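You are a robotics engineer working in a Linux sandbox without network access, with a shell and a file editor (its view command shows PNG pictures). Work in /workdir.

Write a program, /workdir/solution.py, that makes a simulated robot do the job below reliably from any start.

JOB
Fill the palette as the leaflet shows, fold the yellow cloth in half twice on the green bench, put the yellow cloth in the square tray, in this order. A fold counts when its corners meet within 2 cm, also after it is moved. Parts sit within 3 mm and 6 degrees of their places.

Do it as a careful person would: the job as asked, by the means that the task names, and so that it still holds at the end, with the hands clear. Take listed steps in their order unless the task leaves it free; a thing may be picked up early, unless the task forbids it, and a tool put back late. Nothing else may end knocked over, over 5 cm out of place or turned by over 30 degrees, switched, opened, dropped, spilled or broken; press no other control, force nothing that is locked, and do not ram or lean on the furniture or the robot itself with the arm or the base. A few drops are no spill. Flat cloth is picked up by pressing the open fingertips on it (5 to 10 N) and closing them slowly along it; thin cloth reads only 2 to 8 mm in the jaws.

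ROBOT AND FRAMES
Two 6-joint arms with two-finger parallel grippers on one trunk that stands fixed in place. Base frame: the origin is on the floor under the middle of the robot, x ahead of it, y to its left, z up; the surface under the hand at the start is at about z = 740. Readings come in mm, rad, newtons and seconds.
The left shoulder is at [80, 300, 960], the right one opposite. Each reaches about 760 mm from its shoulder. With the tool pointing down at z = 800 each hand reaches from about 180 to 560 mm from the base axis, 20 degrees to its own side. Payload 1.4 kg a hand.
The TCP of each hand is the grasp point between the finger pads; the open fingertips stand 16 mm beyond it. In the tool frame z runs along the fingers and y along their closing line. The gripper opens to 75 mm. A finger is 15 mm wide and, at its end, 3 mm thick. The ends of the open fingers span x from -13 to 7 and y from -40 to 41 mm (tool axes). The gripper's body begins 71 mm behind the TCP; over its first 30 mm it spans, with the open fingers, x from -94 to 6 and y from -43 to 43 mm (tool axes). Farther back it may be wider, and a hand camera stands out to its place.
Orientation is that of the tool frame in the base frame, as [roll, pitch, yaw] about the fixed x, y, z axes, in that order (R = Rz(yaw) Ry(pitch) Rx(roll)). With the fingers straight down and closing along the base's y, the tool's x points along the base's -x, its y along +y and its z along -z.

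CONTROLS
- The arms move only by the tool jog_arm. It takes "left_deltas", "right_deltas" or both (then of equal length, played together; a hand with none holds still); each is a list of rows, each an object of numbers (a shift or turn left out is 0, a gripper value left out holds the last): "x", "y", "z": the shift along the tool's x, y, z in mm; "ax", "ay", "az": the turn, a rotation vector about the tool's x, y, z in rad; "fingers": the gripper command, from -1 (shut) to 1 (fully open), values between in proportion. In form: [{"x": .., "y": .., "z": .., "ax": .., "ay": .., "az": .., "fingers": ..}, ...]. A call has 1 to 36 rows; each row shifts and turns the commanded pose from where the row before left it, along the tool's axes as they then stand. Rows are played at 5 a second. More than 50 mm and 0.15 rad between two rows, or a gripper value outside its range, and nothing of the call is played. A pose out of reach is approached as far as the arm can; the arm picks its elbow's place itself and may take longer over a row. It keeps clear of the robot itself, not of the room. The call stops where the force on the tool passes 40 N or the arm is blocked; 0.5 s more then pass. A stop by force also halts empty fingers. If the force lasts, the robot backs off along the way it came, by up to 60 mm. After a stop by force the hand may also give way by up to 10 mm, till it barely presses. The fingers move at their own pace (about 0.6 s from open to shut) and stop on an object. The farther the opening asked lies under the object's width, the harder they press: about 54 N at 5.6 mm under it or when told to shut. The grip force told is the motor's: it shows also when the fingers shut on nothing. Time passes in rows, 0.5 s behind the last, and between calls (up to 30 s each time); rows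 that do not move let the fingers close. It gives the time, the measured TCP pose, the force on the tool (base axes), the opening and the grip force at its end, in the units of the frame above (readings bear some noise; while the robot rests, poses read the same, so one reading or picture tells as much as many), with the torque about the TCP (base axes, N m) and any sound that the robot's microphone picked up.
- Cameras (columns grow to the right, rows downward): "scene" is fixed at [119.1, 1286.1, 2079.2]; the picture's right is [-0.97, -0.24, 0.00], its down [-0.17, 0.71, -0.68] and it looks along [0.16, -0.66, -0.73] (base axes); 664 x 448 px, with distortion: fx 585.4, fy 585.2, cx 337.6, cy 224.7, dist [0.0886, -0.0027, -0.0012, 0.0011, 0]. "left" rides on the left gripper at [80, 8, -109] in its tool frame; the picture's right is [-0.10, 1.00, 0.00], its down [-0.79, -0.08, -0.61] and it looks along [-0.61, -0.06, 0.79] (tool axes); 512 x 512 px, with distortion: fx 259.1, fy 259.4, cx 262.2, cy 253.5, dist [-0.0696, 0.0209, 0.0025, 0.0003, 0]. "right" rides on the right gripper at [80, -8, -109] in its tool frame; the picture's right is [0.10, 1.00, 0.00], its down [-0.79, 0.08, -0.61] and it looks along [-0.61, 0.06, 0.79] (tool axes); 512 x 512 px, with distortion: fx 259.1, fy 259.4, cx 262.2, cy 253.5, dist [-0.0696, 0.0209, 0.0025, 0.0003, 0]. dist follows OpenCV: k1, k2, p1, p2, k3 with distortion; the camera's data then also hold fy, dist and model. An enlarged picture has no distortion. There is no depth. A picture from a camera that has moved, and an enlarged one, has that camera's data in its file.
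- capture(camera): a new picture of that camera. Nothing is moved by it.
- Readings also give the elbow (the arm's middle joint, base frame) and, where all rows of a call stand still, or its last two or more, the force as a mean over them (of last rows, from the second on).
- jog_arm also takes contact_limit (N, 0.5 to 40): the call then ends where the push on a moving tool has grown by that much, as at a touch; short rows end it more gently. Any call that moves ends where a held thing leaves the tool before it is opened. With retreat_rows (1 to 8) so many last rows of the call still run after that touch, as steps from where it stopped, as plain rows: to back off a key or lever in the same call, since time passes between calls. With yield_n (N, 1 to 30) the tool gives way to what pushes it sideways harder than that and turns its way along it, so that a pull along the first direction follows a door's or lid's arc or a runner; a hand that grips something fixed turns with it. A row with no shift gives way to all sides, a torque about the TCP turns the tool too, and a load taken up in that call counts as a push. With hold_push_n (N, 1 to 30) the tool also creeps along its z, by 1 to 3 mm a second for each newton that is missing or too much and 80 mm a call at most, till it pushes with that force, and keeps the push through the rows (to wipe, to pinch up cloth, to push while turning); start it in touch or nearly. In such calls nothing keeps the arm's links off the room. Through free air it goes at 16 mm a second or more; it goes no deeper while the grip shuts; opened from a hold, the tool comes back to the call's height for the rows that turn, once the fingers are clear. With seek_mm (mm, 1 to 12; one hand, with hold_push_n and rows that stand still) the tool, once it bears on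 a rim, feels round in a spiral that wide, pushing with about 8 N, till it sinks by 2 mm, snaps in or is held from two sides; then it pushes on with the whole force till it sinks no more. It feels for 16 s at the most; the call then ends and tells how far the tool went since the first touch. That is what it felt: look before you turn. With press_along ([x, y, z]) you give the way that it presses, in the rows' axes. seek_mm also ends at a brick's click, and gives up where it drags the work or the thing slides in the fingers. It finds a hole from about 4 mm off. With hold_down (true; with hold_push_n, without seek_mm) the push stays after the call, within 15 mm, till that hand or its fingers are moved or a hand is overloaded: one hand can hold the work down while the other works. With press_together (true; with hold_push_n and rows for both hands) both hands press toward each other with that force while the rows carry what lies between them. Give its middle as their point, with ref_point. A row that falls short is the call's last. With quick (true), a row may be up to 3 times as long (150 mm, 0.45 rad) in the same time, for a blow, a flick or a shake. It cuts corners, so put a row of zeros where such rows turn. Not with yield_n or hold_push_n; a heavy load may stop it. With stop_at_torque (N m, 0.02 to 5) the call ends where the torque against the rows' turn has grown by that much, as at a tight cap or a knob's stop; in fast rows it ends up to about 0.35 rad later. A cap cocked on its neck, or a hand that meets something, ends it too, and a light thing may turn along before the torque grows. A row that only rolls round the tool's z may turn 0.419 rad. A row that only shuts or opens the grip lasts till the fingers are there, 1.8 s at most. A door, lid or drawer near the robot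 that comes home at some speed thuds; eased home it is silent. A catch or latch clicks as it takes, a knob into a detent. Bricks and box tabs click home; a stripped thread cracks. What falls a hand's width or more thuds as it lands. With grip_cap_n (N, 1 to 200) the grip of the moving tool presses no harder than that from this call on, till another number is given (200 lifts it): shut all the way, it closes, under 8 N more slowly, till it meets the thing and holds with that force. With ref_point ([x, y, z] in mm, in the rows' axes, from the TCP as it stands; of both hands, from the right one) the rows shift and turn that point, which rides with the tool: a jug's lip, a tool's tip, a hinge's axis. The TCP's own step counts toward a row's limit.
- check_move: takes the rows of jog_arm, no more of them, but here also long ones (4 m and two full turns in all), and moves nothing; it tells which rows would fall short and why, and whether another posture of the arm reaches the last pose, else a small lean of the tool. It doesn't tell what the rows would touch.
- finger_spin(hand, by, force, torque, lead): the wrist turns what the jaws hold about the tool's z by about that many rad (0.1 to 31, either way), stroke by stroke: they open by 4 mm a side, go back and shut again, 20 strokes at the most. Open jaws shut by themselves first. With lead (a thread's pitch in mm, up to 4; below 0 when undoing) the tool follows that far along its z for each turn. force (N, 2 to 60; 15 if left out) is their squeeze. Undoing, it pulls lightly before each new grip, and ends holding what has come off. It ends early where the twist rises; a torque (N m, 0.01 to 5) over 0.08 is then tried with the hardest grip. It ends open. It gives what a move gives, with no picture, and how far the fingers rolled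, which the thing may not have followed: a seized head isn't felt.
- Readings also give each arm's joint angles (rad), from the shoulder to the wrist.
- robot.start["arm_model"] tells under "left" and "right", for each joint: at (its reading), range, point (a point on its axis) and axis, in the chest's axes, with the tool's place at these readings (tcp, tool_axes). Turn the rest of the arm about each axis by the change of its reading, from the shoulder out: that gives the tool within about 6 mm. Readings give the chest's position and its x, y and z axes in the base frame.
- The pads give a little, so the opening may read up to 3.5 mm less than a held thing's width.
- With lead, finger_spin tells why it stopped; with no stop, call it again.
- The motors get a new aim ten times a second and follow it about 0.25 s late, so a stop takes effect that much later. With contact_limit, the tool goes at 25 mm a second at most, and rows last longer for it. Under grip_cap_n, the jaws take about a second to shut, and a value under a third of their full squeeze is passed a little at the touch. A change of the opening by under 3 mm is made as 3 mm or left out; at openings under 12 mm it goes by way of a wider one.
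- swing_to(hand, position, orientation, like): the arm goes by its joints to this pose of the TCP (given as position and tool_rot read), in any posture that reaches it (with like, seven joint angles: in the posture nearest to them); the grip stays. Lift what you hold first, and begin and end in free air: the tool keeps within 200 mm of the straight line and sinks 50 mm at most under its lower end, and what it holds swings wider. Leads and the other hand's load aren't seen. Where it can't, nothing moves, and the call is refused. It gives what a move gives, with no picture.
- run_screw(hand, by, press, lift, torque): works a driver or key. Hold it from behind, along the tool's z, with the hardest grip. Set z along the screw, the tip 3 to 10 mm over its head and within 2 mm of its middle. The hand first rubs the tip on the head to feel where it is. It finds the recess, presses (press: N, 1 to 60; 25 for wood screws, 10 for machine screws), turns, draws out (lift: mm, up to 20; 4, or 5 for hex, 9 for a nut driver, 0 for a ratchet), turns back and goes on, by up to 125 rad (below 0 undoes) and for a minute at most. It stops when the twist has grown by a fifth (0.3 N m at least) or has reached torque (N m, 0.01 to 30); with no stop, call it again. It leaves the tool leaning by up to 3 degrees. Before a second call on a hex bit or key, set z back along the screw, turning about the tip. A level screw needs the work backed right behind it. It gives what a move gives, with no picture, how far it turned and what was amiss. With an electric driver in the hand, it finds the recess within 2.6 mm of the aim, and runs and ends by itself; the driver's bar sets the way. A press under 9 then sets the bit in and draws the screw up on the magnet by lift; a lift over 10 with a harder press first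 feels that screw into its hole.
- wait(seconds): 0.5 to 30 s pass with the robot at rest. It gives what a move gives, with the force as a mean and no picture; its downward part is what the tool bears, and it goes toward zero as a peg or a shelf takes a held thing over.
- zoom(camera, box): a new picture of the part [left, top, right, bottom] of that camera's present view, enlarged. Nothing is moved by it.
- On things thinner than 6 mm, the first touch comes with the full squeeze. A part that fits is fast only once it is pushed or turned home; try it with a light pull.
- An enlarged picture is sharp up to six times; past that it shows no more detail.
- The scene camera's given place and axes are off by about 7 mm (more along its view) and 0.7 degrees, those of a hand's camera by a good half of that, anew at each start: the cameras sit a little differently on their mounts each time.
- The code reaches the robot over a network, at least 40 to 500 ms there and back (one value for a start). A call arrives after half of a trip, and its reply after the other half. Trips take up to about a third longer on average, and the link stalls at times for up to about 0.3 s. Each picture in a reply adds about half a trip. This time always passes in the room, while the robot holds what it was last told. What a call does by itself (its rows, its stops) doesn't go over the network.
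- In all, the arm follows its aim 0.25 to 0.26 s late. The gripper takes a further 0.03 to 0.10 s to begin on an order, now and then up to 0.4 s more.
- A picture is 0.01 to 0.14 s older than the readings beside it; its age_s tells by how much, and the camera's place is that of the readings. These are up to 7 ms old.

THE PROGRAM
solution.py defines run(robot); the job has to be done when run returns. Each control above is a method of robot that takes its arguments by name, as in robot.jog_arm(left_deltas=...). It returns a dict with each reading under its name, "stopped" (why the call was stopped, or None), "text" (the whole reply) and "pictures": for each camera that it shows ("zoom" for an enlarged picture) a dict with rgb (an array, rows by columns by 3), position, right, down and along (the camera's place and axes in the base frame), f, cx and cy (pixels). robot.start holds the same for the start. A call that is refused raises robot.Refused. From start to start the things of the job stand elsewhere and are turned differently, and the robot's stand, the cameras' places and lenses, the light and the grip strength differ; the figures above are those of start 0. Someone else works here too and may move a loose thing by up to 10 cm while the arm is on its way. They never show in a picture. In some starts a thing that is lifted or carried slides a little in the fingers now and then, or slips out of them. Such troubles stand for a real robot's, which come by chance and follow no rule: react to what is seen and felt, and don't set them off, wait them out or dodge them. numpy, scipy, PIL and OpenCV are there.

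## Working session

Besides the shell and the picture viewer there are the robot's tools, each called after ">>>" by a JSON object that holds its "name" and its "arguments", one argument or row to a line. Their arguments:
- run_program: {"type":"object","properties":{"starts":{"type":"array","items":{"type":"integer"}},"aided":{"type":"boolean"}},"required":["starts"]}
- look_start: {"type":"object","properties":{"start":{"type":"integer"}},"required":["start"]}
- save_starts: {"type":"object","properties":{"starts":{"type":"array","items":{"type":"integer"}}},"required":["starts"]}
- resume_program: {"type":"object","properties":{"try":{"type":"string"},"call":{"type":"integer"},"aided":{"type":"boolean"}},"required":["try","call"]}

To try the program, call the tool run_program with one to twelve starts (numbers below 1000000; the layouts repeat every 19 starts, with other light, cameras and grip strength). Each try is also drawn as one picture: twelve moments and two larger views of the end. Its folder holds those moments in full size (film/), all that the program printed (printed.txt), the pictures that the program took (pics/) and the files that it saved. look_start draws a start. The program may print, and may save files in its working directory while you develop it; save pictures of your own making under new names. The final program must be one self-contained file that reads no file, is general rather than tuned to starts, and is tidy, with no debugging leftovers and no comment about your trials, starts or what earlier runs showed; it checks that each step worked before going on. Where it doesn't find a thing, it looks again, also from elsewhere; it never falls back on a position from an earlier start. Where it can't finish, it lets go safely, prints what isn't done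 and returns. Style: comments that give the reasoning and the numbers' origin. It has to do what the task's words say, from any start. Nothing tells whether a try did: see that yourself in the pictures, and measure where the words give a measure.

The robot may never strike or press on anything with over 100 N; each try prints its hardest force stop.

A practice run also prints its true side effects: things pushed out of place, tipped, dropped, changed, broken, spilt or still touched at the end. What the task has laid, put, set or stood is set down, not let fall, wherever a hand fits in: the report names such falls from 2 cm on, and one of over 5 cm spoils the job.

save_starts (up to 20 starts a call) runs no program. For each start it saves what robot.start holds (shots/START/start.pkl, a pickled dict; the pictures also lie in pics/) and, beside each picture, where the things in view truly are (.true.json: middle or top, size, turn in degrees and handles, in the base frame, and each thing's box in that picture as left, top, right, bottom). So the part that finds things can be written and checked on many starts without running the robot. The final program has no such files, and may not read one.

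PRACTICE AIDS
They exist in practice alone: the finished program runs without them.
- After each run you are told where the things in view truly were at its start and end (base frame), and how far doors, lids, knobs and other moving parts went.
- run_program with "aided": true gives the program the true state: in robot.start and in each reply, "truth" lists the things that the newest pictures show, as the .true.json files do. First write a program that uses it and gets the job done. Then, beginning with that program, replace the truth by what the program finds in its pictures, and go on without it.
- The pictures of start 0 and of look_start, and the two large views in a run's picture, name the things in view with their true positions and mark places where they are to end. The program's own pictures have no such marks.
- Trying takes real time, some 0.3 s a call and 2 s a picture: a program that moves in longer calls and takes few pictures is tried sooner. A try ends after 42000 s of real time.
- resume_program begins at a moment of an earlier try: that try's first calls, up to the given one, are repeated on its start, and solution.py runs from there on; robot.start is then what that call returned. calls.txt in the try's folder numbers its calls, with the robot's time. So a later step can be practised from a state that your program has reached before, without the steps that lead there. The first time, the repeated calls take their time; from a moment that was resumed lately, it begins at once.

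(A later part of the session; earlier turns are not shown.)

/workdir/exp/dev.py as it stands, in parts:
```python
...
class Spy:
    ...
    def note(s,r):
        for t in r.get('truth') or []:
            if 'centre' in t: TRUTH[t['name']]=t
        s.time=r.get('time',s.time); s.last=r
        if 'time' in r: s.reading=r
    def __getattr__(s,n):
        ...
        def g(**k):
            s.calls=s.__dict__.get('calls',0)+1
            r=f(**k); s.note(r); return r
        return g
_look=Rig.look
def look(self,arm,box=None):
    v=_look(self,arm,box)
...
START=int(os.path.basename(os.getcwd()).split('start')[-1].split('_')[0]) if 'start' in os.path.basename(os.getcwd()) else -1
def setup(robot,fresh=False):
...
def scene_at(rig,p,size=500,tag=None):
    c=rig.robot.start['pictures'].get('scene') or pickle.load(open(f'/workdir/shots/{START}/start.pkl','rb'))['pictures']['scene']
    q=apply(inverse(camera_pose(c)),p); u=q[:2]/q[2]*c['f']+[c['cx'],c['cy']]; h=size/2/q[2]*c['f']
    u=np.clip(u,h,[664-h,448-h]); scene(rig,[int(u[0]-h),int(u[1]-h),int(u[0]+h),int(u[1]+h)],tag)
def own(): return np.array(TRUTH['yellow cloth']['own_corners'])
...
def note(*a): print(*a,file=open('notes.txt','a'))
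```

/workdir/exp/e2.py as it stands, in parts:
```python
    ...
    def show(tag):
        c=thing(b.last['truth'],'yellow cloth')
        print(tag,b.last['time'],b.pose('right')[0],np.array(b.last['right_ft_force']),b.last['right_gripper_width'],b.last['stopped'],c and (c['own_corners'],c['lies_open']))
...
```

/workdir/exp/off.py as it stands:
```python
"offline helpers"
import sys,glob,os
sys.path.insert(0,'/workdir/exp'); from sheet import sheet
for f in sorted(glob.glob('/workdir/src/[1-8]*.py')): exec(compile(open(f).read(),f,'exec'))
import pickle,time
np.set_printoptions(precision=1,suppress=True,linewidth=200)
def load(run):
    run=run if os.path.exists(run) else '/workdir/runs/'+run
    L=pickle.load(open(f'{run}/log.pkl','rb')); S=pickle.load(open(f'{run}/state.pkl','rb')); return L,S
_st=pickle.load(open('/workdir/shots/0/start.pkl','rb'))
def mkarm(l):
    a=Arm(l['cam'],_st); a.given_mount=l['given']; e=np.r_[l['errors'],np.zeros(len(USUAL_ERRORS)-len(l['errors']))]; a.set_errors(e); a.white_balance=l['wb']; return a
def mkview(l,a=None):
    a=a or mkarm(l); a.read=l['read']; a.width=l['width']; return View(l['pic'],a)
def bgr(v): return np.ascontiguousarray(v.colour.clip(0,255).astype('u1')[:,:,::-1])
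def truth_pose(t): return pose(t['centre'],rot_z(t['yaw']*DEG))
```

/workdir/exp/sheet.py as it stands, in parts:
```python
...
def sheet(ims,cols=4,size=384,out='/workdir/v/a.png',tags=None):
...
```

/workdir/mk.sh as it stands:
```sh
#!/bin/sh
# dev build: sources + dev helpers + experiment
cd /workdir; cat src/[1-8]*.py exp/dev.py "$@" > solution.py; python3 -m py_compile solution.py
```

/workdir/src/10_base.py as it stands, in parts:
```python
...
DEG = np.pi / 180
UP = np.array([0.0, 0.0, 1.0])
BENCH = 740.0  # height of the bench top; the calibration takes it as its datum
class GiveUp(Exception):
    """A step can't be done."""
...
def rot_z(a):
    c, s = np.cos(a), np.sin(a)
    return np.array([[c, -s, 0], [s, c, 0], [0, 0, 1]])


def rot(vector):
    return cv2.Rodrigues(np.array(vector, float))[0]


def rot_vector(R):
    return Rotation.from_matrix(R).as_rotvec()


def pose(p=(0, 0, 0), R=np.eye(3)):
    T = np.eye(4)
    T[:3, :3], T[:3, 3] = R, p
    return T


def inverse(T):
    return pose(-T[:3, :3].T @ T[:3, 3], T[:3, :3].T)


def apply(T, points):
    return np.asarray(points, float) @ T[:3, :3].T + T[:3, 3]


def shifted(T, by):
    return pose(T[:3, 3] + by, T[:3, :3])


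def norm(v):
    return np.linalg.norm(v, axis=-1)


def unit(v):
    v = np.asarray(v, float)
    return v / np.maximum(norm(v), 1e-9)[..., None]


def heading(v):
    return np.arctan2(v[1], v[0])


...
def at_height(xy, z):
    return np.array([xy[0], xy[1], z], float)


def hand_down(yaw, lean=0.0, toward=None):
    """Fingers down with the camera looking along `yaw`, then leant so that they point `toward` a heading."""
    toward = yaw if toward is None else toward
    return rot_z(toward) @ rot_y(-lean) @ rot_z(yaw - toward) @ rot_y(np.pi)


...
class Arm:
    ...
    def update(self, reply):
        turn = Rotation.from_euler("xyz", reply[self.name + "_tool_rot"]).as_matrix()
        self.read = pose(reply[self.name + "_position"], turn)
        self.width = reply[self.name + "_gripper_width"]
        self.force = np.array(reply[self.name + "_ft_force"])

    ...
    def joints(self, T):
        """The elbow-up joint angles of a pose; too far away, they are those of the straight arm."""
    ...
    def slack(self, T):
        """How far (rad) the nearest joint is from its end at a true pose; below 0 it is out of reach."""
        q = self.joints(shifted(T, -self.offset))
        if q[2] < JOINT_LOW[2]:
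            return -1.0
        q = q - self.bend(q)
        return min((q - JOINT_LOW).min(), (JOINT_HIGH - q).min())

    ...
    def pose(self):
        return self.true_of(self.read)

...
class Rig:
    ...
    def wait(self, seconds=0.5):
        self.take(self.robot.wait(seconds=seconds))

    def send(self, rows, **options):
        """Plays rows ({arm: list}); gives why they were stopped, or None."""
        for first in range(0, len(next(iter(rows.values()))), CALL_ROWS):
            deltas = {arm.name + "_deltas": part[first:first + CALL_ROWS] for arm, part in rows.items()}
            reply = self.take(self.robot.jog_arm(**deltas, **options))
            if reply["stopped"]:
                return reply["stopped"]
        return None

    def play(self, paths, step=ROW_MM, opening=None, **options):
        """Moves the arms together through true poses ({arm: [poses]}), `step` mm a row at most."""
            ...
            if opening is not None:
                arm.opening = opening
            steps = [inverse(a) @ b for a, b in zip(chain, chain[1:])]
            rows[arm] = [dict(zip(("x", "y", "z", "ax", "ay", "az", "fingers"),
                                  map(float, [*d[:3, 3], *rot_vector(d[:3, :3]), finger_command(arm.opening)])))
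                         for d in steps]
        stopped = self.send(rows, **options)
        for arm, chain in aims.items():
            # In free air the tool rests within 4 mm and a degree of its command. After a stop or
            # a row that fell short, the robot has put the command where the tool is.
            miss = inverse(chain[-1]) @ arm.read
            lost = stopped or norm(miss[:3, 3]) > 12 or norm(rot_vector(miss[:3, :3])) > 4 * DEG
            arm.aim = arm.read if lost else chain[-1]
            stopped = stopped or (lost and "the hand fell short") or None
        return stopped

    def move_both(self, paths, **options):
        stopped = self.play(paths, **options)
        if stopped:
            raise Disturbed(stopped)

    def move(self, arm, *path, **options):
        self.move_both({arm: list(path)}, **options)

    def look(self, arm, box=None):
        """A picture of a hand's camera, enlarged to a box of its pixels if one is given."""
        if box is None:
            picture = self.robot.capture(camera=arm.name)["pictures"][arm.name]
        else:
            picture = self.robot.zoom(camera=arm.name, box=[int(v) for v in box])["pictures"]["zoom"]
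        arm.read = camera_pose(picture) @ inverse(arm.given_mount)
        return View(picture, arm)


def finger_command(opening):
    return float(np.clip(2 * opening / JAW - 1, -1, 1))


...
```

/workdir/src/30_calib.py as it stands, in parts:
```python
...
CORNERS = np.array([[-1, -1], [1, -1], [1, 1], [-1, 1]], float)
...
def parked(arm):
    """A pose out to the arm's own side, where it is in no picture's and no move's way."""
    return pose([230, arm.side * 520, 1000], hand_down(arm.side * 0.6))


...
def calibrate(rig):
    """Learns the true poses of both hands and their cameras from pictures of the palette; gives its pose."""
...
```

View /workdir/v/a.png

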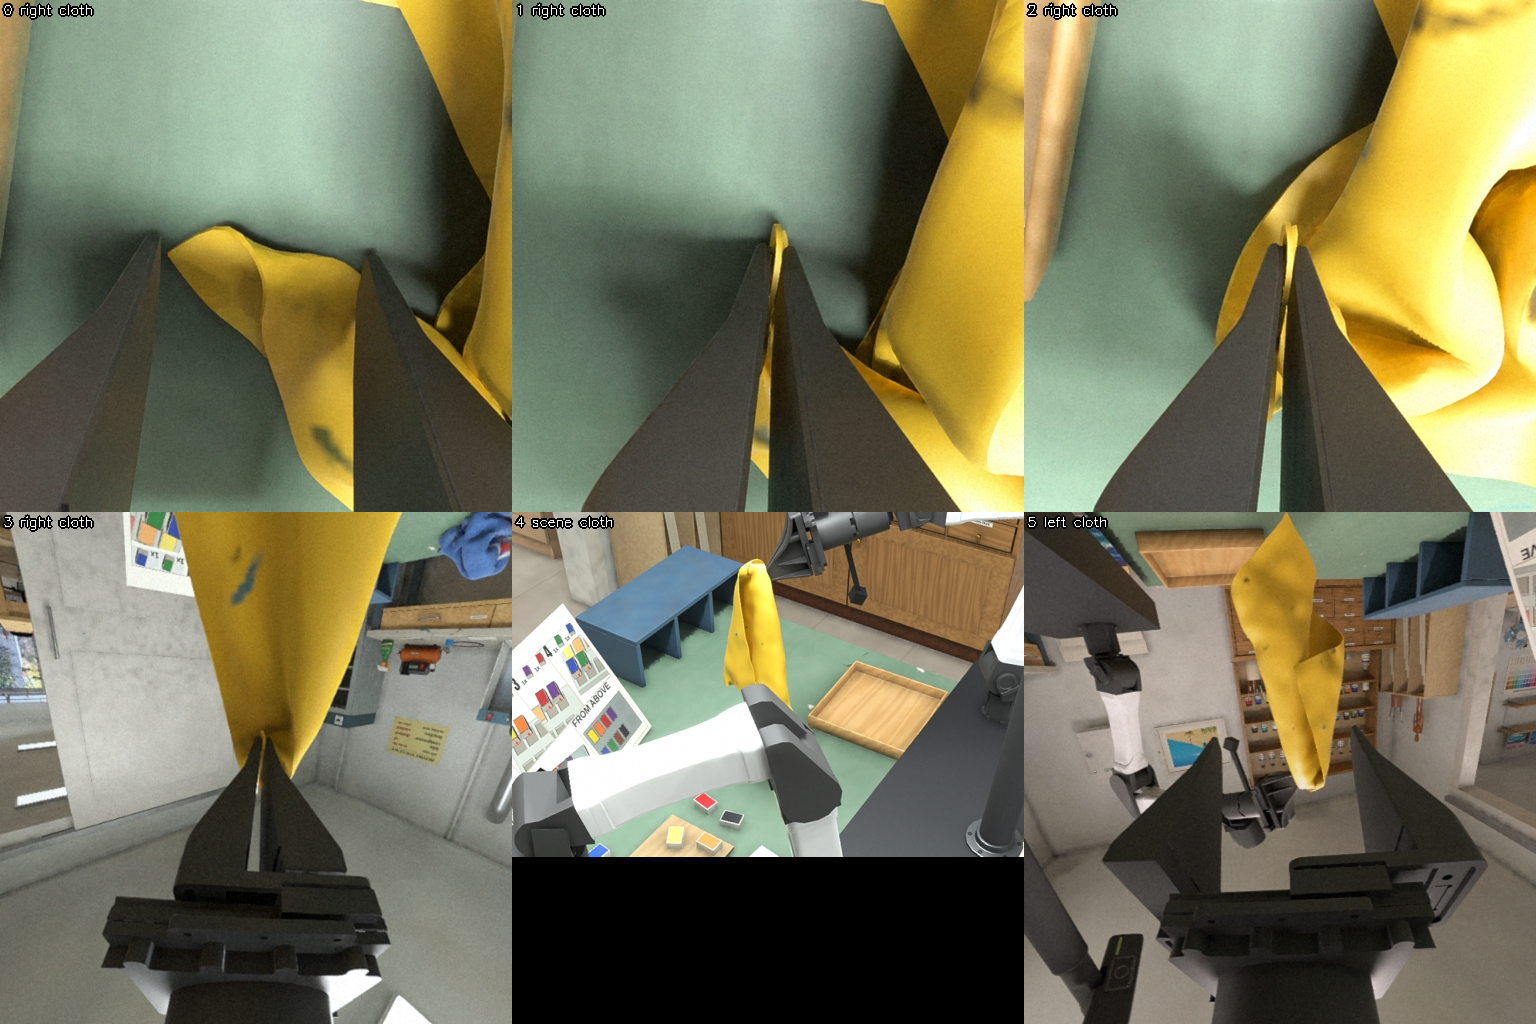

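```bash
cd /workdir
python3 - <<'E'
s=open('src/10_base.py').read()
s=s.replace('''            if reply["stopped"]:
                return reply["stopped"]
''','''            if reply["stopped"] or "out of reach" in reply["text"]:
                return reply["stopped"] or "the hand fell short"
''')
i=s.index("            # In free air the tool rests within 4 mm"); j=s.index("        return stopped\n\n    def move_both")
s=s[:i]+'''            # The robot doesn't tell its command, and shifts it at stops and after pressing. In free
            # air the tool rests within 5 mm of it, so the readings draw the belief back.
            miss = inverse(chain[-1]) @ arm.read
            share = 1.0 if stopped or norm(miss[:3, 3]) > 7 else 0.4
            arm.aim = chain[-1] @ pose(share * miss[:3, 3], rot(share * rot_vector(miss[:3, :3])))
'''+s[j:]
s=s.replace('''    def look(self, arm, box=None):''','''    def settle(self, goals, within=1.5, tries=4):
        """Takes out what the joints' friction leaves between the hands and their poses ({arm: pose})."""
        for _ in range(tries):
            off = {arm: [T] for arm, T in goals.items() if norm(T[:3, 3] - arm.pose[:3, 3]) > within}
            if not off:
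                return
            for arm in off:
                arm.aim = arm.read
            self.move_both(off)

    def fingers(self, arms, opening, rows=1, **options):
        """Brings the jaws to an opening, evenly over so many rows."""
        steps = {arm: [{"fingers": finger_command(w)} for w in np.linspace(arm.opening, opening, rows + 1)[1:]] for arm in arms}
        for arm in arms:
            arm.opening = opening
        return self.send(steps, **options)

    def look(self, arm, box=None):''')
open('src/10_base.py','w').write(s)
s=open('exp/dev.py').read()
s=s.replace("r=f(**k); s.note(r); return r","r=f(**k); s.note(r)\n            odd=[x for x in r if len(x)>22 and x not in('left_joint angles','right_joint angles')]\n            if odd or r.get('stopped'): note('  call',s.calls,n,r.get('stopped'),[(x,r[x]) for x in odd])\n            return r")
open('exp/dev.py','w').write(s)
E
cat > exp/cl.py <<'E'
Z=[160,130,360,330]
def stance(arm,p,yaws,leans=np.arange(-.5,.8,.1),margin=.1):
    c=[(abs(l)+.2*abs(arm.joints(T)[5]),i,T) for i,(y,l) in enumerate([(y,l) for y in yaws for l in leans]) for T in [pose(p,hand_down(y,l))] if arm.slack(T)>margin and arm.slack(shifted(T,UP*50))>.02]
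    return min(c)[2]
def reach(arm,p,yaw):
    for lean in np.arange(0,1.5,.1):
        T=pose(p,hand_down(yaw,lean,heading(p-arm.base)))
        if arm.slack(T)>.1: return T
    raise GiveUp(f'reach {p} {yaw}')
def tip_pose(arm,p,yaws):
    "pose with the fingertips' end at p"
    T=stance(arm,p+UP*16,yaws); return pose(p-T[:3,:3]@[0,0,16],T[:3,:3])
def tips(a): return apply(a.pose,[0,0,16])
def pinch(rig,G,opening=45,force=7,slide=None):
    rig.move_both({a:[shifted(T,UP*50)] for a,T in G.items()},opening=opening)
    rig.move_both({a:[shifted(T,UP*10)] for a,T in G.items()},step=25); rig.settle({a:shifted(T,UP*10) for a,T in G.items()},2,3)
    for a in G: rig.look(a,Z)
    for a,T in G.items():
        rig.play({a:[shifted(T,-UP*2)]},step=6)
        sl=T[:3,:3].T@(slide[a] if slide else np.zeros(3))/8
        rows=[{'fingers':finger_command(opening)}]*5+[{'fingers':finger_command(w),'x':sl[0],'y':sl[1],'z':sl[2]} for w in np.linspace(opening,0,9)[1:]]+[{'fingers':-1}]
        s=rig.send({a:rows},hold_push_n=force,press_along=[float(v) for v in T[:3,:3].T@-UP]); a.opening=0; a.aim=a.read
        note('pinch',a.name,s,a.pose[:3,3]-T[:3,3],a.force,a.width)
    rig.move_both({a:[shifted(a.pose,UP*35)] for a in G},step=15)
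    for a in G: rig.look(a,Z); note('  held',a.name,a.width,'tipz',tips(a)[2].round(),'corner in tool',min(apply(inverse(a.pose),own()),key=norm))
def report(tag):
    C=own(); note(tag,C.tolist(),norm(C-np.roll(C,-1,0)),TRUTH['yellow cloth']['lies_open'],TRUTH['yellow cloth']['top_z'])
def overview(rig,mid):
    L,R=rig.arms
    rig.move_both({a:[shifted(a.goal,UP*50)] for a in rig.arms if a.pose[2,3]<850} or {L:[L.goal]})
    rig.move_both({R:[parked(R)],L:[pose([mid[0]+20,mid[1]+20,1010],hand_down(-.3,.25))]},opening=75); rig.look(L); report('seen')
E
cat > exp/e7.py <<'E'
def main(rig,pal):
    L,R=rig.arms; robot=rig.robot; TAG[0]='spread'
    rig.move_both({a:[parked(a)] for a in rig.arms})
    C=own(); mid=np.array(TRUTH['yellow cloth']['centre'])
    y0=(TRUTH['square tray']['centre'][1]+115+TRUTH['china palette']['centre'][1]-105)/2-15; note('y0',y0)
    G={}
    for a,c in ((L,C[3]),(R,C[2])):
        d=unit(at_height(mid-c,0)); yaw=heading(d)-np.pi/2; G[a]=tip_pose(a,at_height(c+d*20,BENCH),[yaw,yaw+np.pi]); note(a.name,heading(-G[a][:3,0])/DEG)
    for a in G: pinch(rig,{a:G[a]})
    both=lambda x,h,z:{a:[reach(a,np.array([x,y0+a.side*h,z]),-a.side*.6)] for a in rig.arms}
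    rig.move_both(both(340,118,880),step=25); rig.move_both(both(230,118,1030),step=25); rig.wait(1); scene_at(rig,np.array([230,y0,900]),550); report('hang')
    path=[both(*p) for p in ((270,118,985),(400,118,850),(500,118,780),(520,118,764))]
    rig.move_both({a:[p[a][0] for p in path] for a in rig.arms},step=25); scene_at(rig,np.array([400,y0,750]),550); report('laid'); note([tips(a) for a in rig.arms])
    rig.fingers(rig.arms,35,2)
    overview(rig,[400,y0])
E
./mk.sh exp/cl.py exp/e7.py
```

```text
(no output)
```

>>> {"name": "run_program", "arguments": {
  "starts": [4,13],
  "aided": true
}}

```text
start 4: the program ran to its end; ended at 18 s after 10 calls; force stops 0; side effects: quay cloth is still touched; picture: runs/012_start4/film.png
truly, at the start (base frame, mm): china palette middle [256.0, 243.0, 748.0], turned -97.0 degrees; yellow paint pan middle [438.0, 207.0, 758.0], turned -149.0 degrees; orange paint pan middle [380.0, 185.0, 758.0], turned -90.0 degrees; red paint pan middle [449.0, 107.0, 749.0], turned -100.0 degrees; purple paint pan middle [349.0, 408.0, 756.0], turned 135.0 degrees; blue paint pan middle [530.0, 308.0, 749.0], turned -5.0 degrees; green paint pan middle [380.0, 311.0, 758.0], turned 0.0 degrees; brown paint pan middle [406.0, 375.0, 758.0], turned 38.0 degrees; black paint pan middle [384.0, 113.0, 749.0], turned -75.0 degrees; yellow cloth middle [333.0, -68.0, 763.0], its own corners [[260.0, -47.0, 741.0], [304.0, -156.0, 741.0], [362.0, -157.0, 741.0], [400.0, 37.0, 742.0]], 24% lying open; green bench top [550.0, 200.0, 740.0], turned -90.0 degrees; square tray top [307.0, -304.0, 745.0], turned -88.0 degrees; pan board middle [415.0, 280.0, 744.0], turned -90.0 degrees; square tray middle [307.0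, -304.0, 755.0], turned -88.0 degrees
truly, at the end (base frame, mm): china palette middle [256.0, 243.0, 748.0], turned -97.0 degrees; yellow paint pan middle [438.0, 207.0, 758.0], turned -149.0 degrees; orange paint pan middle [380.0, 185.0, 758.0], turned -90.0 degrees; red paint pan middle [449.0, 107.0, 749.0], turned -100.0 degrees; purple paint pan middle [349.0, 408.0, 756.0], turned 135.0 degrees; blue paint pan middle [530.0, 308.0, 749.0], turned -5.0 degrees; green paint pan middle [380.0, 311.0, 758.0], turned 0.0 degrees; brown paint pan middle [406.0, 375.0, 758.0], turned 38.0 degrees; black paint pan middle [384.0, 113.0, 749.0], turned -75.0 degrees; yellow cloth middle [334.0, -63.0, 761.0], its own corners [[259.0, -52.0, 741.0], [303.0, -156.0, 741.0], [362.0, -157.0, 741.0], [410.0, 43.0, 741.0]], 24% lying open; green bench top [550.0, 200.0, 740.0], turned -90.0 degrees; square tray top [307.0, -304.0, 745.0], turned -88.0 degrees; square tray middle [307.0, -304.0, 755.0], turned -88.0 degrees; pan board middle [415.0, 280.0, 744.0], turned -90.0 degrees; palette leaflet middle [724.0, 217.0, 873.0], turned -77.0 degrees
EXC Disturbed('the hand fell short') [('main', 829), ('pinch', 804), ('move_both', 276)]
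real 107 18.2

start 13: the program ran to its end; ended at 43 s after 28 calls; force stops 0; side effects: none; picture: runs/012_start13/film.png
truly, at the start (base frame, mm): china palette middle [255.0, 420.0, 748.0], turned -90.0 degrees; yellow paint pan middle [546.0, 397.0, 749.0], turned -39.0 degrees; orange paint pan middle [370.0, 258.0, 749.0], turned -64.0 degrees; red paint pan middle [481.0, 353.0, 758.0], turned 84.0 degrees; purple paint pan middle [380.0, 524.0, 758.0], turned -90.0 degrees; blue paint pan middle [437.0, 274.0, 749.0], turned 174.0 degrees; green paint pan middle [389.0, 447.0, 758.0], turned 32.0 degrees; brown paint pan middle [450.0, 524.0, 758.0], turned -90.0 degrees; black paint pan middle [306.0, 261.0, 749.0], turned 117.0 degrees; yellow cloth middle [414.0, 134.0, 762.0], its own corners [[350.0, 165.0, 741.0], [386.0, 59.0, 741.0], [440.0, 40.0, 741.0], [502.0, 245.0, 741.0]], 27% lying open; green bench top [550.0, 350.0, 740.0], turned -90.0 degrees; square tray top [283.0, -150.0, 745.0], turned -87.0 degrees; square tray middle [283.0, -150.0, 755.0], turned -87.0 degrees; pan board middle [415.0, 430.0, 744.0], turned -90.0 degrees
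truly, at the end (base frame, mm): china palette middle [255.0, 420.0, 748.0], turned -90.0 degrees; yellow paint pan middle [546.0, 397.0, 749.0], turned -39.0 degrees; orange paint pan middle [370.0, 258.0, 749.0], turned -64.0 degrees; red paint pan middle [481.0, 353.0, 758.0], turned 84.0 degrees; purple paint pan middle [380.0, 524.0, 758.0], turned -90.0 degrees; blue paint pan middle [437.0, 274.0, 749.0], turned 174.0 degrees; green paint pan middle [389.0, 447.0, 758.0], turned 32.0 degrees; brown paint pan middle [450.0, 524.0, 758.0], turned -90.0 degrees; black paint pan middle [306.0, 261.0, 749.0], turned 117.0 degrees; yellow cloth middle [407.0, 124.0, 746.0], its own corners [[251.0, 276.0, 742.0], [359.0, 2.0, 741.0], [511.0, -9.0, 746.0], [548.0, 271.0, 742.0]], 83% lying open; green bench top [550.0, 350.0, 740.0], turned -90.0 degrees; square tray top [283.0, -150.0, 745.0], turned -87.0 degrees; pan board middle [415.0, 430.0, 744.0], turned -90.0 degrees; square tray middle [283.0, -150.0, 755.0], turned -87.0 degrees; palette leaflet middle [733.0, 390.0, 873.0], turned -86.0 degrees
real 293 43.0
```

```bash
cd /workdir; cat > exp/show.py <<'E'
import sys,glob,pickle
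sys.path.insert(0,'/workdir/exp'); from sheet import sheet
# show.py RUNNO "ids" cols size [starts]
ims=[];tags=[]
for r in sorted(glob.glob(f'/workdir/runs/{int(sys.argv[1]):03d}_*')):
    if len(sys.argv)>5 and r.split('start')[-1] not in sys.argv[5].split(','): continue
    L=pickle.load(open(r+'/log.pkl','rb')); n=len(L)
    for i in eval(sys.argv[2]):
        if -n<=i<n: ims.append(L[i]['pic']['rgb'][:,:,::-1]); tags.append(f"s{r.split('start')[-1]} {i%n} {L[i]['cam'][0]} {L[i]['tag']}")
sheet(ims,int(sys.argv[3]),int(sys.argv[4]),tags=tags)
E
tail -n 30 runs/012_*/notes.txt; python3 exp/show.py 12 "range(7)" 7 280
```

```text
==> runs/012_start13/notes.txt <==
  call 5 zoom None [('2.49 times; it has an f, cx and cy of its own', '')]
  call 6 jog_arm None [("left joints allow a turn about the tool's z of", [1.571, -2.618])]
  call 7 jog_arm None [("left joints allow a turn about the tool's z of", [1.571, -2.618])]
pinch left None [-1.1 -1.9 -1. ] [-1.  -1.4  8.2] 2.2
  call 8 jog_arm None [("left joints allow a turn about the tool's z of", [1.571, -2.618])]
  call 9 zoom None [('2.49 times; it has an f, cx and cy of its own', '')]
  held left 2.2 tipz 749.0 corner in tool [ 9.7 -1.4  4.9]
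  call 10 jog_arm None [("right joints allow a turn about the tool's z of", [1.571, -2.618])]
  call 11 jog_arm None [("right joints allow a turn about the tool's z of", [1.571, -2.618])]
  call 12 jog_arm None [("right joints allow a turn about the tool's z of", [1.571, -2.618])]
  call 13 jog_arm None [("right joints allow a turn about the tool's z of", [1.571, -2.618])]
  call 14 zoom None [('2.49 times; it has an f, cx and cy of its own', '')]
  call 15 jog_arm None [("right joints allow a turn about the tool's z of", [1.571, -2.618])]
  call 16 jog_arm None [("right joints allow a turn about the tool's z of", [1.571, -2.618])]
pinch right None [ 1.7  0.4 -0.7] [-1.2 -1.1  7.7] 1.8
  call 17 jog_arm None [("right joints allow a turn about the tool's z of", [1.571, -2.618])]
  call 18 zoom None [('2.49 times; it has an f, cx and cy of its own', '')]
  held right 1.8 tipz 746.0 corner in tool [ -2.3 -13.4  21.6]
  call 19 jog_arm None [("left joints allow a turn about the tool's z of", [1.745, -2.443]), ("right joints allow a turn about the tool's z of", [1.745, -2.269])]
  call 20 jog_arm None [("left joints allow a turn about the tool's z of", [2.094, -2.443]), ("right joints allow a turn about the tool's z of", [1.571, -2.618])]
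  call 22 zoom None [('3.00 times; it has an f, cx and cy of its own', '')]
hang [[182.0, 266.0, 748.0], [308.0, 24.0, 741.0], [225.0, 5.0, 1008.0], [222.0, 247.0, 1023.0]] [272.9 280.2 242.5 278.5] 0.17 1038.0
  call 23 jog_arm None [("left joints allow a turn about the tool's z of", [1.571, -2.443]), ("right joints allow a turn about the tool's z of", [2.094, -2.094])]
  call 24 zoom None [('3.22 times; it has an f, cx and cy of its own', '')]
laid [[251.0, 276.0, 742.0], [360.0, 2.0, 741.0], [520.0, 5.0, 744.0], [513.0, 249.0, 766.0]] [294.9 160.1 245.1 264.5] 0.81 781.0
[array([521.6, 245.5, 753.7]), array([523.5,  11.1, 750.2])]
  call 25 jog_arm None [("left joints allow a turn about the tool's z of", [1.571, -2.443]), ("right joints allow a turn about the tool's z of", [2.094, -2.094])]
  call 26 jog_arm None [("left joints allow a turn about the tool's z of", [1.571, -2.443]), ("right joints allow a turn about the tool's z of", [2.094, -2.094])]
  call 27 jog_arm None [("left joints allow a turn about the tool's z of", [2.269, -1.92]), ("right joints allow a turn about the tool's z of", [2.443, -1.745])]
seen [[251.0, 276.0, 742.0], [359.0, 2.0, 741.0], [511.0, -9.0, 746.0], [548.0, 271.0, 742.0]] [294.5 152.5 282.5 297. ] 0.83 767.0

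==> runs/012_start4/notes.txt <==
  call 1 jog_arm None [("left joints allow a turn about the tool's z of", [1.745, -2.443]), ("right joints allow a turn about the tool's z of", [2.443, -1.745])]
y0 -40.5
left -32.54175355999512
right 18.047821068771068
  call 2 jog_arm None [("left joints allow a turn about the tool's z of", [2.269, -1.92])]
  call 3 jog_arm None [("left joints allow a turn about the tool's z of", [2.269, -1.92])]
  call 4 jog_arm None [("left joints allow a turn about the tool's z of", [2.269, -1.92])]
  call 5 zoom None [('2.49 times; it has an f, cx and cy of its own', '')]
  call 6 jog_arm None [("left joints allow a turn about the tool's z of", [2.269, -1.92])]
  call 7 jog_arm None [("left joints allow a turn about the tool's z of", [2.269, -1.92])]
pinch left None [-0.8 -4.3  4.8] [-1.2  0.   8.2] 1.8
  call 8 jog_arm None [("left joints allow a turn about the tool's z of", [2.269, -1.92])]
  call 9 zoom None [('2.49 times; it has an f, cx and cy of its own', '')]
  held left 1.8 tipz 754.0 corner in tool [-9.7 32.8 28.3]
  call 10 jog_arm None [('right hand out of reach, approached as far as the arm can', 'row 11 (row 11: the arm would meet the other arm; short by 27.0 mm and 0.052 rad)'), ("right joints allow a turn about the tool's z of", [1.92, 0.0])]
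```

View /workdir/v/a.png

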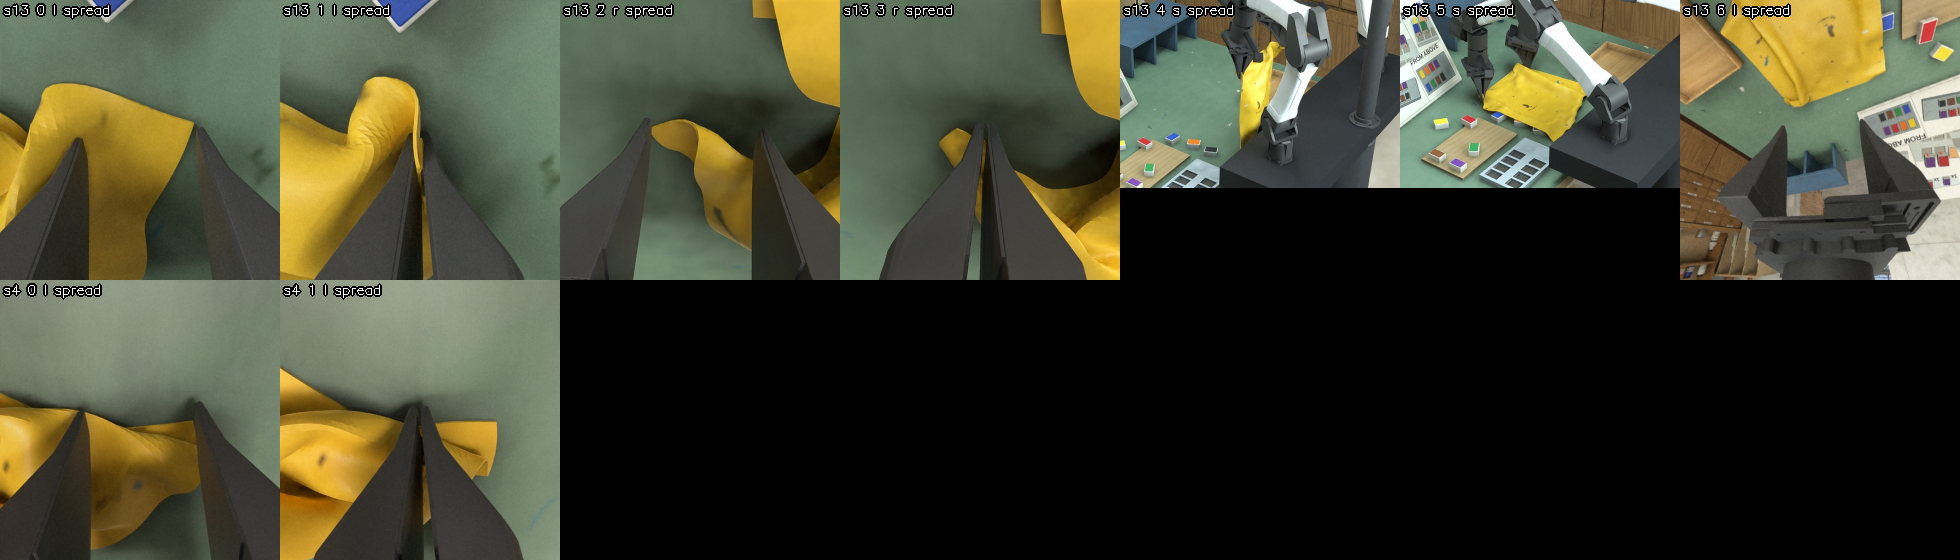

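```bash
cd /workdir; python3 - <<'E'
s=open('exp/dev.py').read()
s=s.replace("odd=[x for x in r if len(x)>22 and x not in('left_joint angles','right_joint angles')]","odd=[x for x in r if len(x)>22 and 'joint' not in x and 'times' not in x]")
open('exp/dev.py','w').write(s)
E
cd exp; cat > lay.py <<'E'
from off import *
import json
LAY={}
for s in range(57):
    for f in glob.glob(f'/workdir/shots/{s}/**/*.true.json',recursive=True):
        j=json.load(open(f)); j=j if isinstance(j,list) else j.get('things',j.get('truth'))
        for t in j: LAY.setdefault(s%19,{}).setdefault(t['name'],{}).update(t)
pickle.dump(LAY,open('/workdir/exp/lay.pkl','wb'))
print({k:{a:b for a,b in v.items() if a!='box'} for k,v in LAY[0].items() if 'pan' not in k or 'board' in k})
E
python3 lay.py
```

```text
{'china palette': {'name': 'china palette', 'centre': [254.0, 324.0, 748.0], 'size': [200.0, 120.0, 16.0], 'yaw': -87.0, 'tilt': 0, 'foot_top_z': [740.0, 756.0]}, 'yellow cloth': {'name': 'yellow cloth', 'centre': [393.0, 13.0, 759.0], 'corners': [[503.0, 65.0, 748.0], [457.0, 156.0, 741.0], [314.0, 14.0, 752.0], [396.0, -97.0, 751.0]], 'top_z': 791.0, 'own_corners': [[321.0, 6.0, 741.0], [405.0, -57.0, 741.0], [456.0, -59.0, 741.0], [457.0, 156.0, 741.0]], 'lies_open': 0.27}, 'green bench': {'name': 'green bench', 'top': [550.0, 250.0, 740.0], 'size': [1380.0, 800.0], 'yaw': -90.0}, 'square tray': {'name': 'square tray', 'top': [305.0, -291.0, 745.0], 'size': [220.0, 220.0, 30.0], 'yaw': -82.0, 'centre': [305.0, -291.0, 755.0], 'tilt': 0, 'foot_top_z': [740.0, 770.0]}, 'pan board': {'name': 'pan board', 'centre': [415.0, 330.0, 744.0], 'size': [240.0, 140.0, 9.0], 'yaw': -90.0, 'tilt': 0, 'foot_top_z': [740.0, 749.0]}}
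```

```bash
cd /workdir/exp; cat > lay2.py <<'E'
from off import *
LAY=pickle.load(open('lay.pkl','rb')); ims=[]
def px(p): return np.array([(600-p[1])*.36,(900-p[0])*.36]).round().astype(np.int32)
def rect(t,sz=None):
    c=t.get('centre',t.get('top')); sz=sz or t['size']; return apply(pose(c,rot_z(t['yaw']*DEG)),np.c_[CORNERS*sz[:2]/2,np.zeros(4)])
for k in range(19):
    l=LAY[k]; im=np.full((400,400,3),255,'u1')
    for n,col in (('green bench',(180,220,180)),('china palette',(220,150,150)),('pan board',(120,170,200)),('square tray',(60,120,200))):
        cv2.fillPoly(im,[np.array([px(p) for p in rect(l[n])])],col)
    for n,t in l.items():
        if 'paint' in n: cv2.fillPoly(im,[np.array([px(p) for p in rect(t)])],(0,0,0))
    if 'palette leaflet' in l: cv2.polylines(im,[np.array([px(p) for p in rect(l['palette leaflet'],[430,200])])],1,(90,90,90))
    for p in l['yellow cloth']['own_corners']: cv2.circle(im,tuple(px(p)),3,(0,170,220),-1)
    for s in (1,-1):
        for r in (486,600): cv2.circle(im,tuple(px([60,300*s])),int(r*.36),(0,0,255) if s<0 else (255,0,0),1)
    cv2.rectangle(im,tuple(px([0,-150])),tuple(px([-100,150])),(0,170,220),1)
    ims.append(im[:340])
    print(k,l['green bench']['top'][:2],l['china palette']['centre'][:2],l['square tray']['centre'][:2],'gap',round(rect(l['china palette'])[:,1].min()-rect(l['square tray'])[:,1].max()),l.get('palette leaflet',{}).get('centre'))
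sheet(ims,5,400,tags=range(19))
print(LAY[4].get('palette leaflet'),set(n for l in LAY.values() for n in l))
E
python3 lay2.py
```

```text
0 [550.0, 250.0] [254.0, 324.0] [305.0, -291.0] gap 388 None
1 [600.0, 300.0] [305.0, 370.0] [333.0, -149.0] gap 300 None
2 [600.0, 300.0] [308.0, 375.0] [325.0, -214.0] gap 365 None
3 [600.0, 300.0] [309.0, 356.0] [329.0, -214.0] gap 353 [746.0, 364.0, 873.0]
4 [550.0, 200.0] [256.0, 243.0] [307.0, -304.0] gap 327 [724.0, 217.0, 873.0]
5 [550.0, 300.0] [253.0, 338.0] [299.0, -238.0] gap 339 [706.0, 423.0, 873.0]
6 [600.0, 300.0] [308.0, 319.0] [339.0, -134.0] gap 229 None
7 [550.0, 250.0] [255.0, 320.0] [301.0, -227.0] gap 321 [720.0, 333.0, 873.0]
8 [550.0, 200.0] [255.0, 270.0] [298.0, -308.0] gap 366 [731.0, 235.0, 873.0]
9 [650.0, 300.0] [354.0, 339.0] [395.0, -236.0] gap 349 None
10 [650.0, 250.0] [360.0, 318.0] [422.0, -273.0] gap 374 None
11 [550.0, 250.0] [255.0, 320.0] [295.0, -272.0] gap 373 None
12 [550.0, 200.0] [255.0, 270.0] [292.0, -349.0] gap 396 [733.0, 258.0, 873.0]
13 [550.0, 350.0] [255.0, 420.0] [283.0, -150.0] gap 354 [733.0, 390.0, 873.0]
14 [600.0, 350.0] [305.0, 358.0] [352.0, -205.0] gap 339 None
15 [550.0, 300.0] [254.0, 374.0] [303.0, -166.0] gap 302 [702.0, 286.0, 873.0]
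16 [650.0, 250.0] [355.0, 309.0] [412.0, -235.0] gap 327 None
17 [600.0, 300.0] [309.0, 359.0] [351.0, -249.0] gap 378 [754.0, 392.0, 873.0]
18 [650.0, 250.0] [355.0, 256.0] [397.0, -210.0] gap 228 None
{'name': 'palette leaflet', 'centre': [724.0, 217.0, 873.0], 'size': [420.0, 193.0, 265.0], 'yaw': -77.0, 'tilt': 0, 'foot_top_z': [740.0, 1005.0], 'box': [133, 279, 386, 478]} {'square tray', 'purple paint pan', 'black paint pan', 'brown paint pan', 'china palette', 'yellow paint pan', 'palette leaflet', 'green bench', 'yellow cloth', 'pan board', 'blue paint pan', 'orange paint pan', 'blue t-shirt', 'green paint pan', 'red paint pan'}
```

View /workdir/v/a.png

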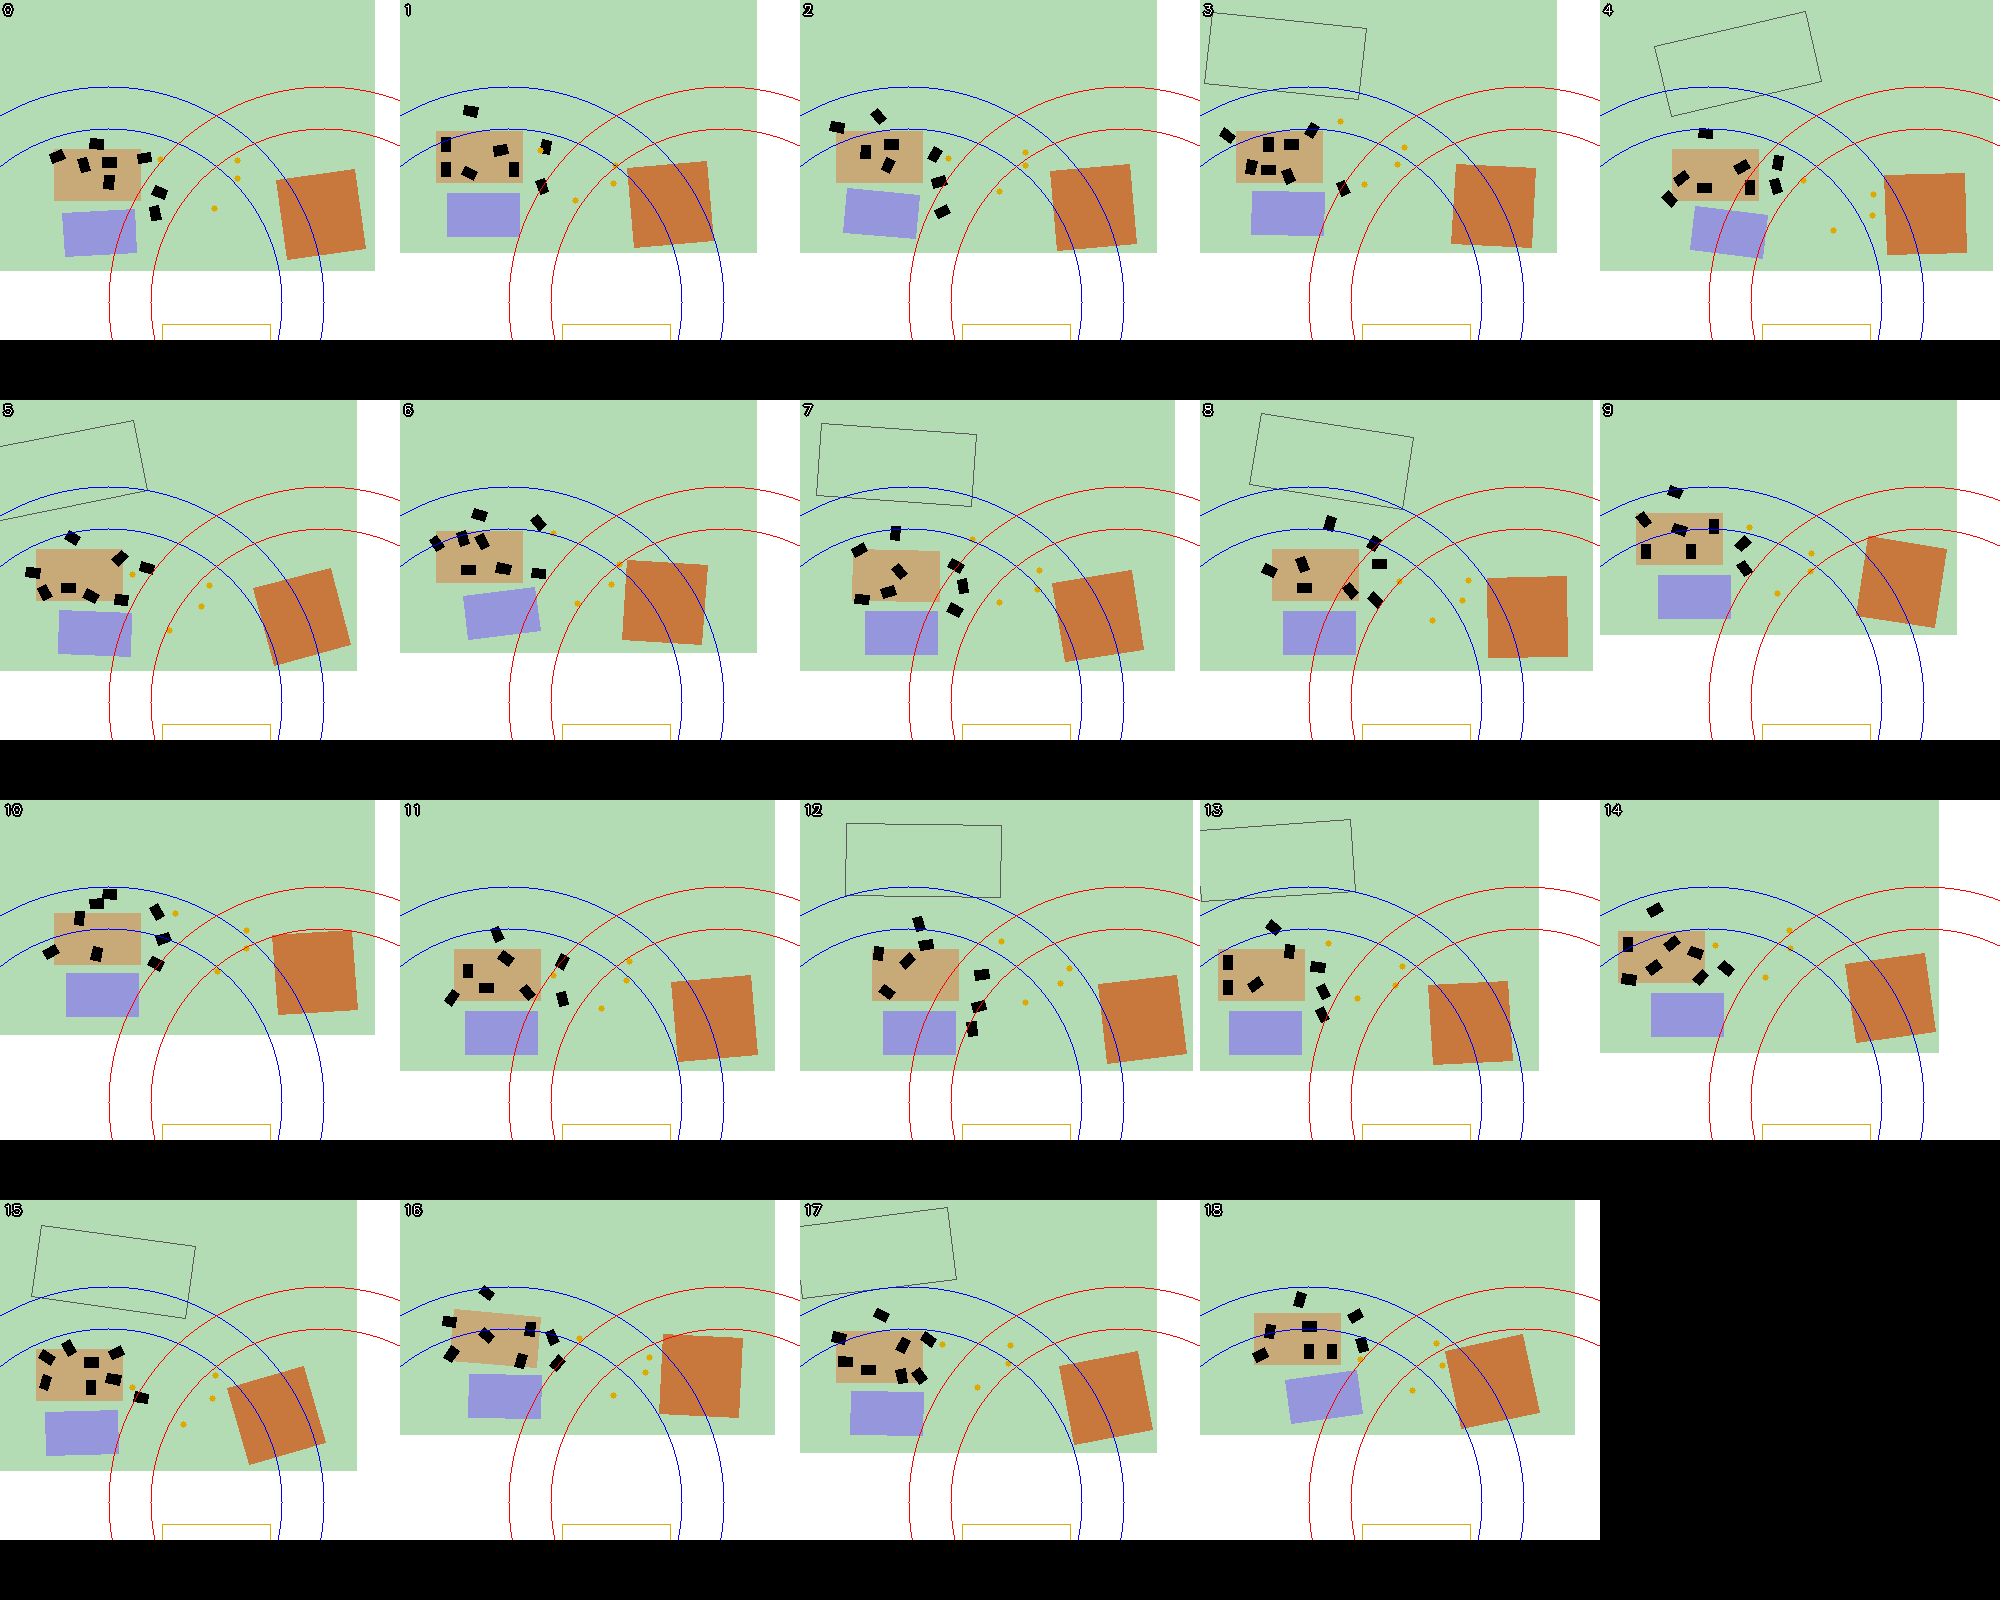

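```bash
cd /workdir
cat > exp/e8.py <<'E'
def corner_grip(a,c,d,inside=20,prefer=None):
    yaw=heading(d)-np.pi/2; return tip_pose(a,at_height(c+d*inside,BENCH),[yaw,yaw+np.pi])
def yaw_of(T): return heading(np.cross(T[:3,1],UP))
def main(rig,pal):
    L,R=rig.arms; robot=rig.robot; TAG[0]='spread'
    rig.move_both({a:[parked(a)] for a in rig.arms})
    y0={0:-10,17:60,3:60}[START]; bx=TRUTH['green bench']['top'][0] if 'green bench' in TRUTH else {0:550,17:600,3:600}[START]
    toward=lambda c:unit(at_height(np.array(TRUTH['yellow cloth']['centre'])-c,0))
    c=own()[3]; pinch(rig,{L:corner_grip(L,c,toward(c))})
    rig.move(L,pose([c[0]-20,max(c[1],y0+180)+20,810],hand_down(-.3,.4,-1.2)),step=25); rig.look(L)
    c=own()[2]; pinch(rig,{R:corner_grip(R,c,toward(c))})
    both=lambda x,h,z:{a:[reach(a,np.array([x,y0+a.side*h,z]),-a.side*.6)] for a in rig.arms}
    rig.move_both(both(380,125,900),step=25); rig.move_both(both(230,130,1075),step=25)
    for h in (140,150):
        rig.move_both(both(230,h,1075),step=25); note('sep',h,norm(tips(L)-tips(R)),L.force,R.force,L.width,R.width); report('hang')
    h=min(150,norm(tips(L)-tips(R))/2)
    scene_at(rig,np.array([230,y0,900]),550)
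    xe=bx-400+370
    path=[both(*p) for p in ((240,h,1040),(330,h,950),(xe-100,h,830),(xe-30,h,780),(xe,h,768))]
    rig.move_both({a:[p[a][0] for p in path] for a in rig.arms},step=25); report('laid'); note([tips(a) for a in rig.arms])
    rig.fingers(rig.arms,35,2)
    overview(rig,[xe-120,y0]); scene_at(rig,np.array([xe-120,y0,750]),550); note('flat at call',robot.calls)
    TAG[0]='fold1'; C=own()
    if norm(C-np.roll(C,-1,0)).min()<285: return
    mid=C.mean(0); G={a:corner_grip(a,c,unit(at_height(mid-c,0)),16) for a,c in ((L,C[3]),(R,C[2]))}
    note([yaw_of(T)/DEG for T in G.values()])
    pinch(rig,G,36)
    S={a:tips(a) for a in G}; E={a:at_height(t+unit(mid-t)*24,BENCH+8) for a,t in ((L,C[0]),(R,C[1]))}; paths={a:[] for a in G}
    for u in np.linspace(0,1,9)[1:]:
        for a in G:
            p=S[a]+(E[a]-S[a])*(1-np.cos(u*np.pi))/2+UP*85*np.sin(u*np.pi)
            yaw=yaw_of(G[a])*(1-u)+u*{17:-a.side*np.pi/2,3:yaw_of(G[a]),0:a.side*np.pi/4}[START]
            paths[a].append(reach(a,p+UP*16,yaw))
    rig.move_both(paths,step=25); rig.settle({a:p[-1] for a,p in paths.items()},2,2); report('over'); note([tips(a) for a in G]); rig.look(L,Z); rig.look(R,Z)
    rig.fingers(rig.arms,30,2); rig.look(L,Z); rig.look(R,Z)
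    overview(rig,[mid[0]-50,y0]); note('folded at call',robot.calls)
E
./mk.sh exp/cl.py exp/e8.py
```

```text
(no output)
```

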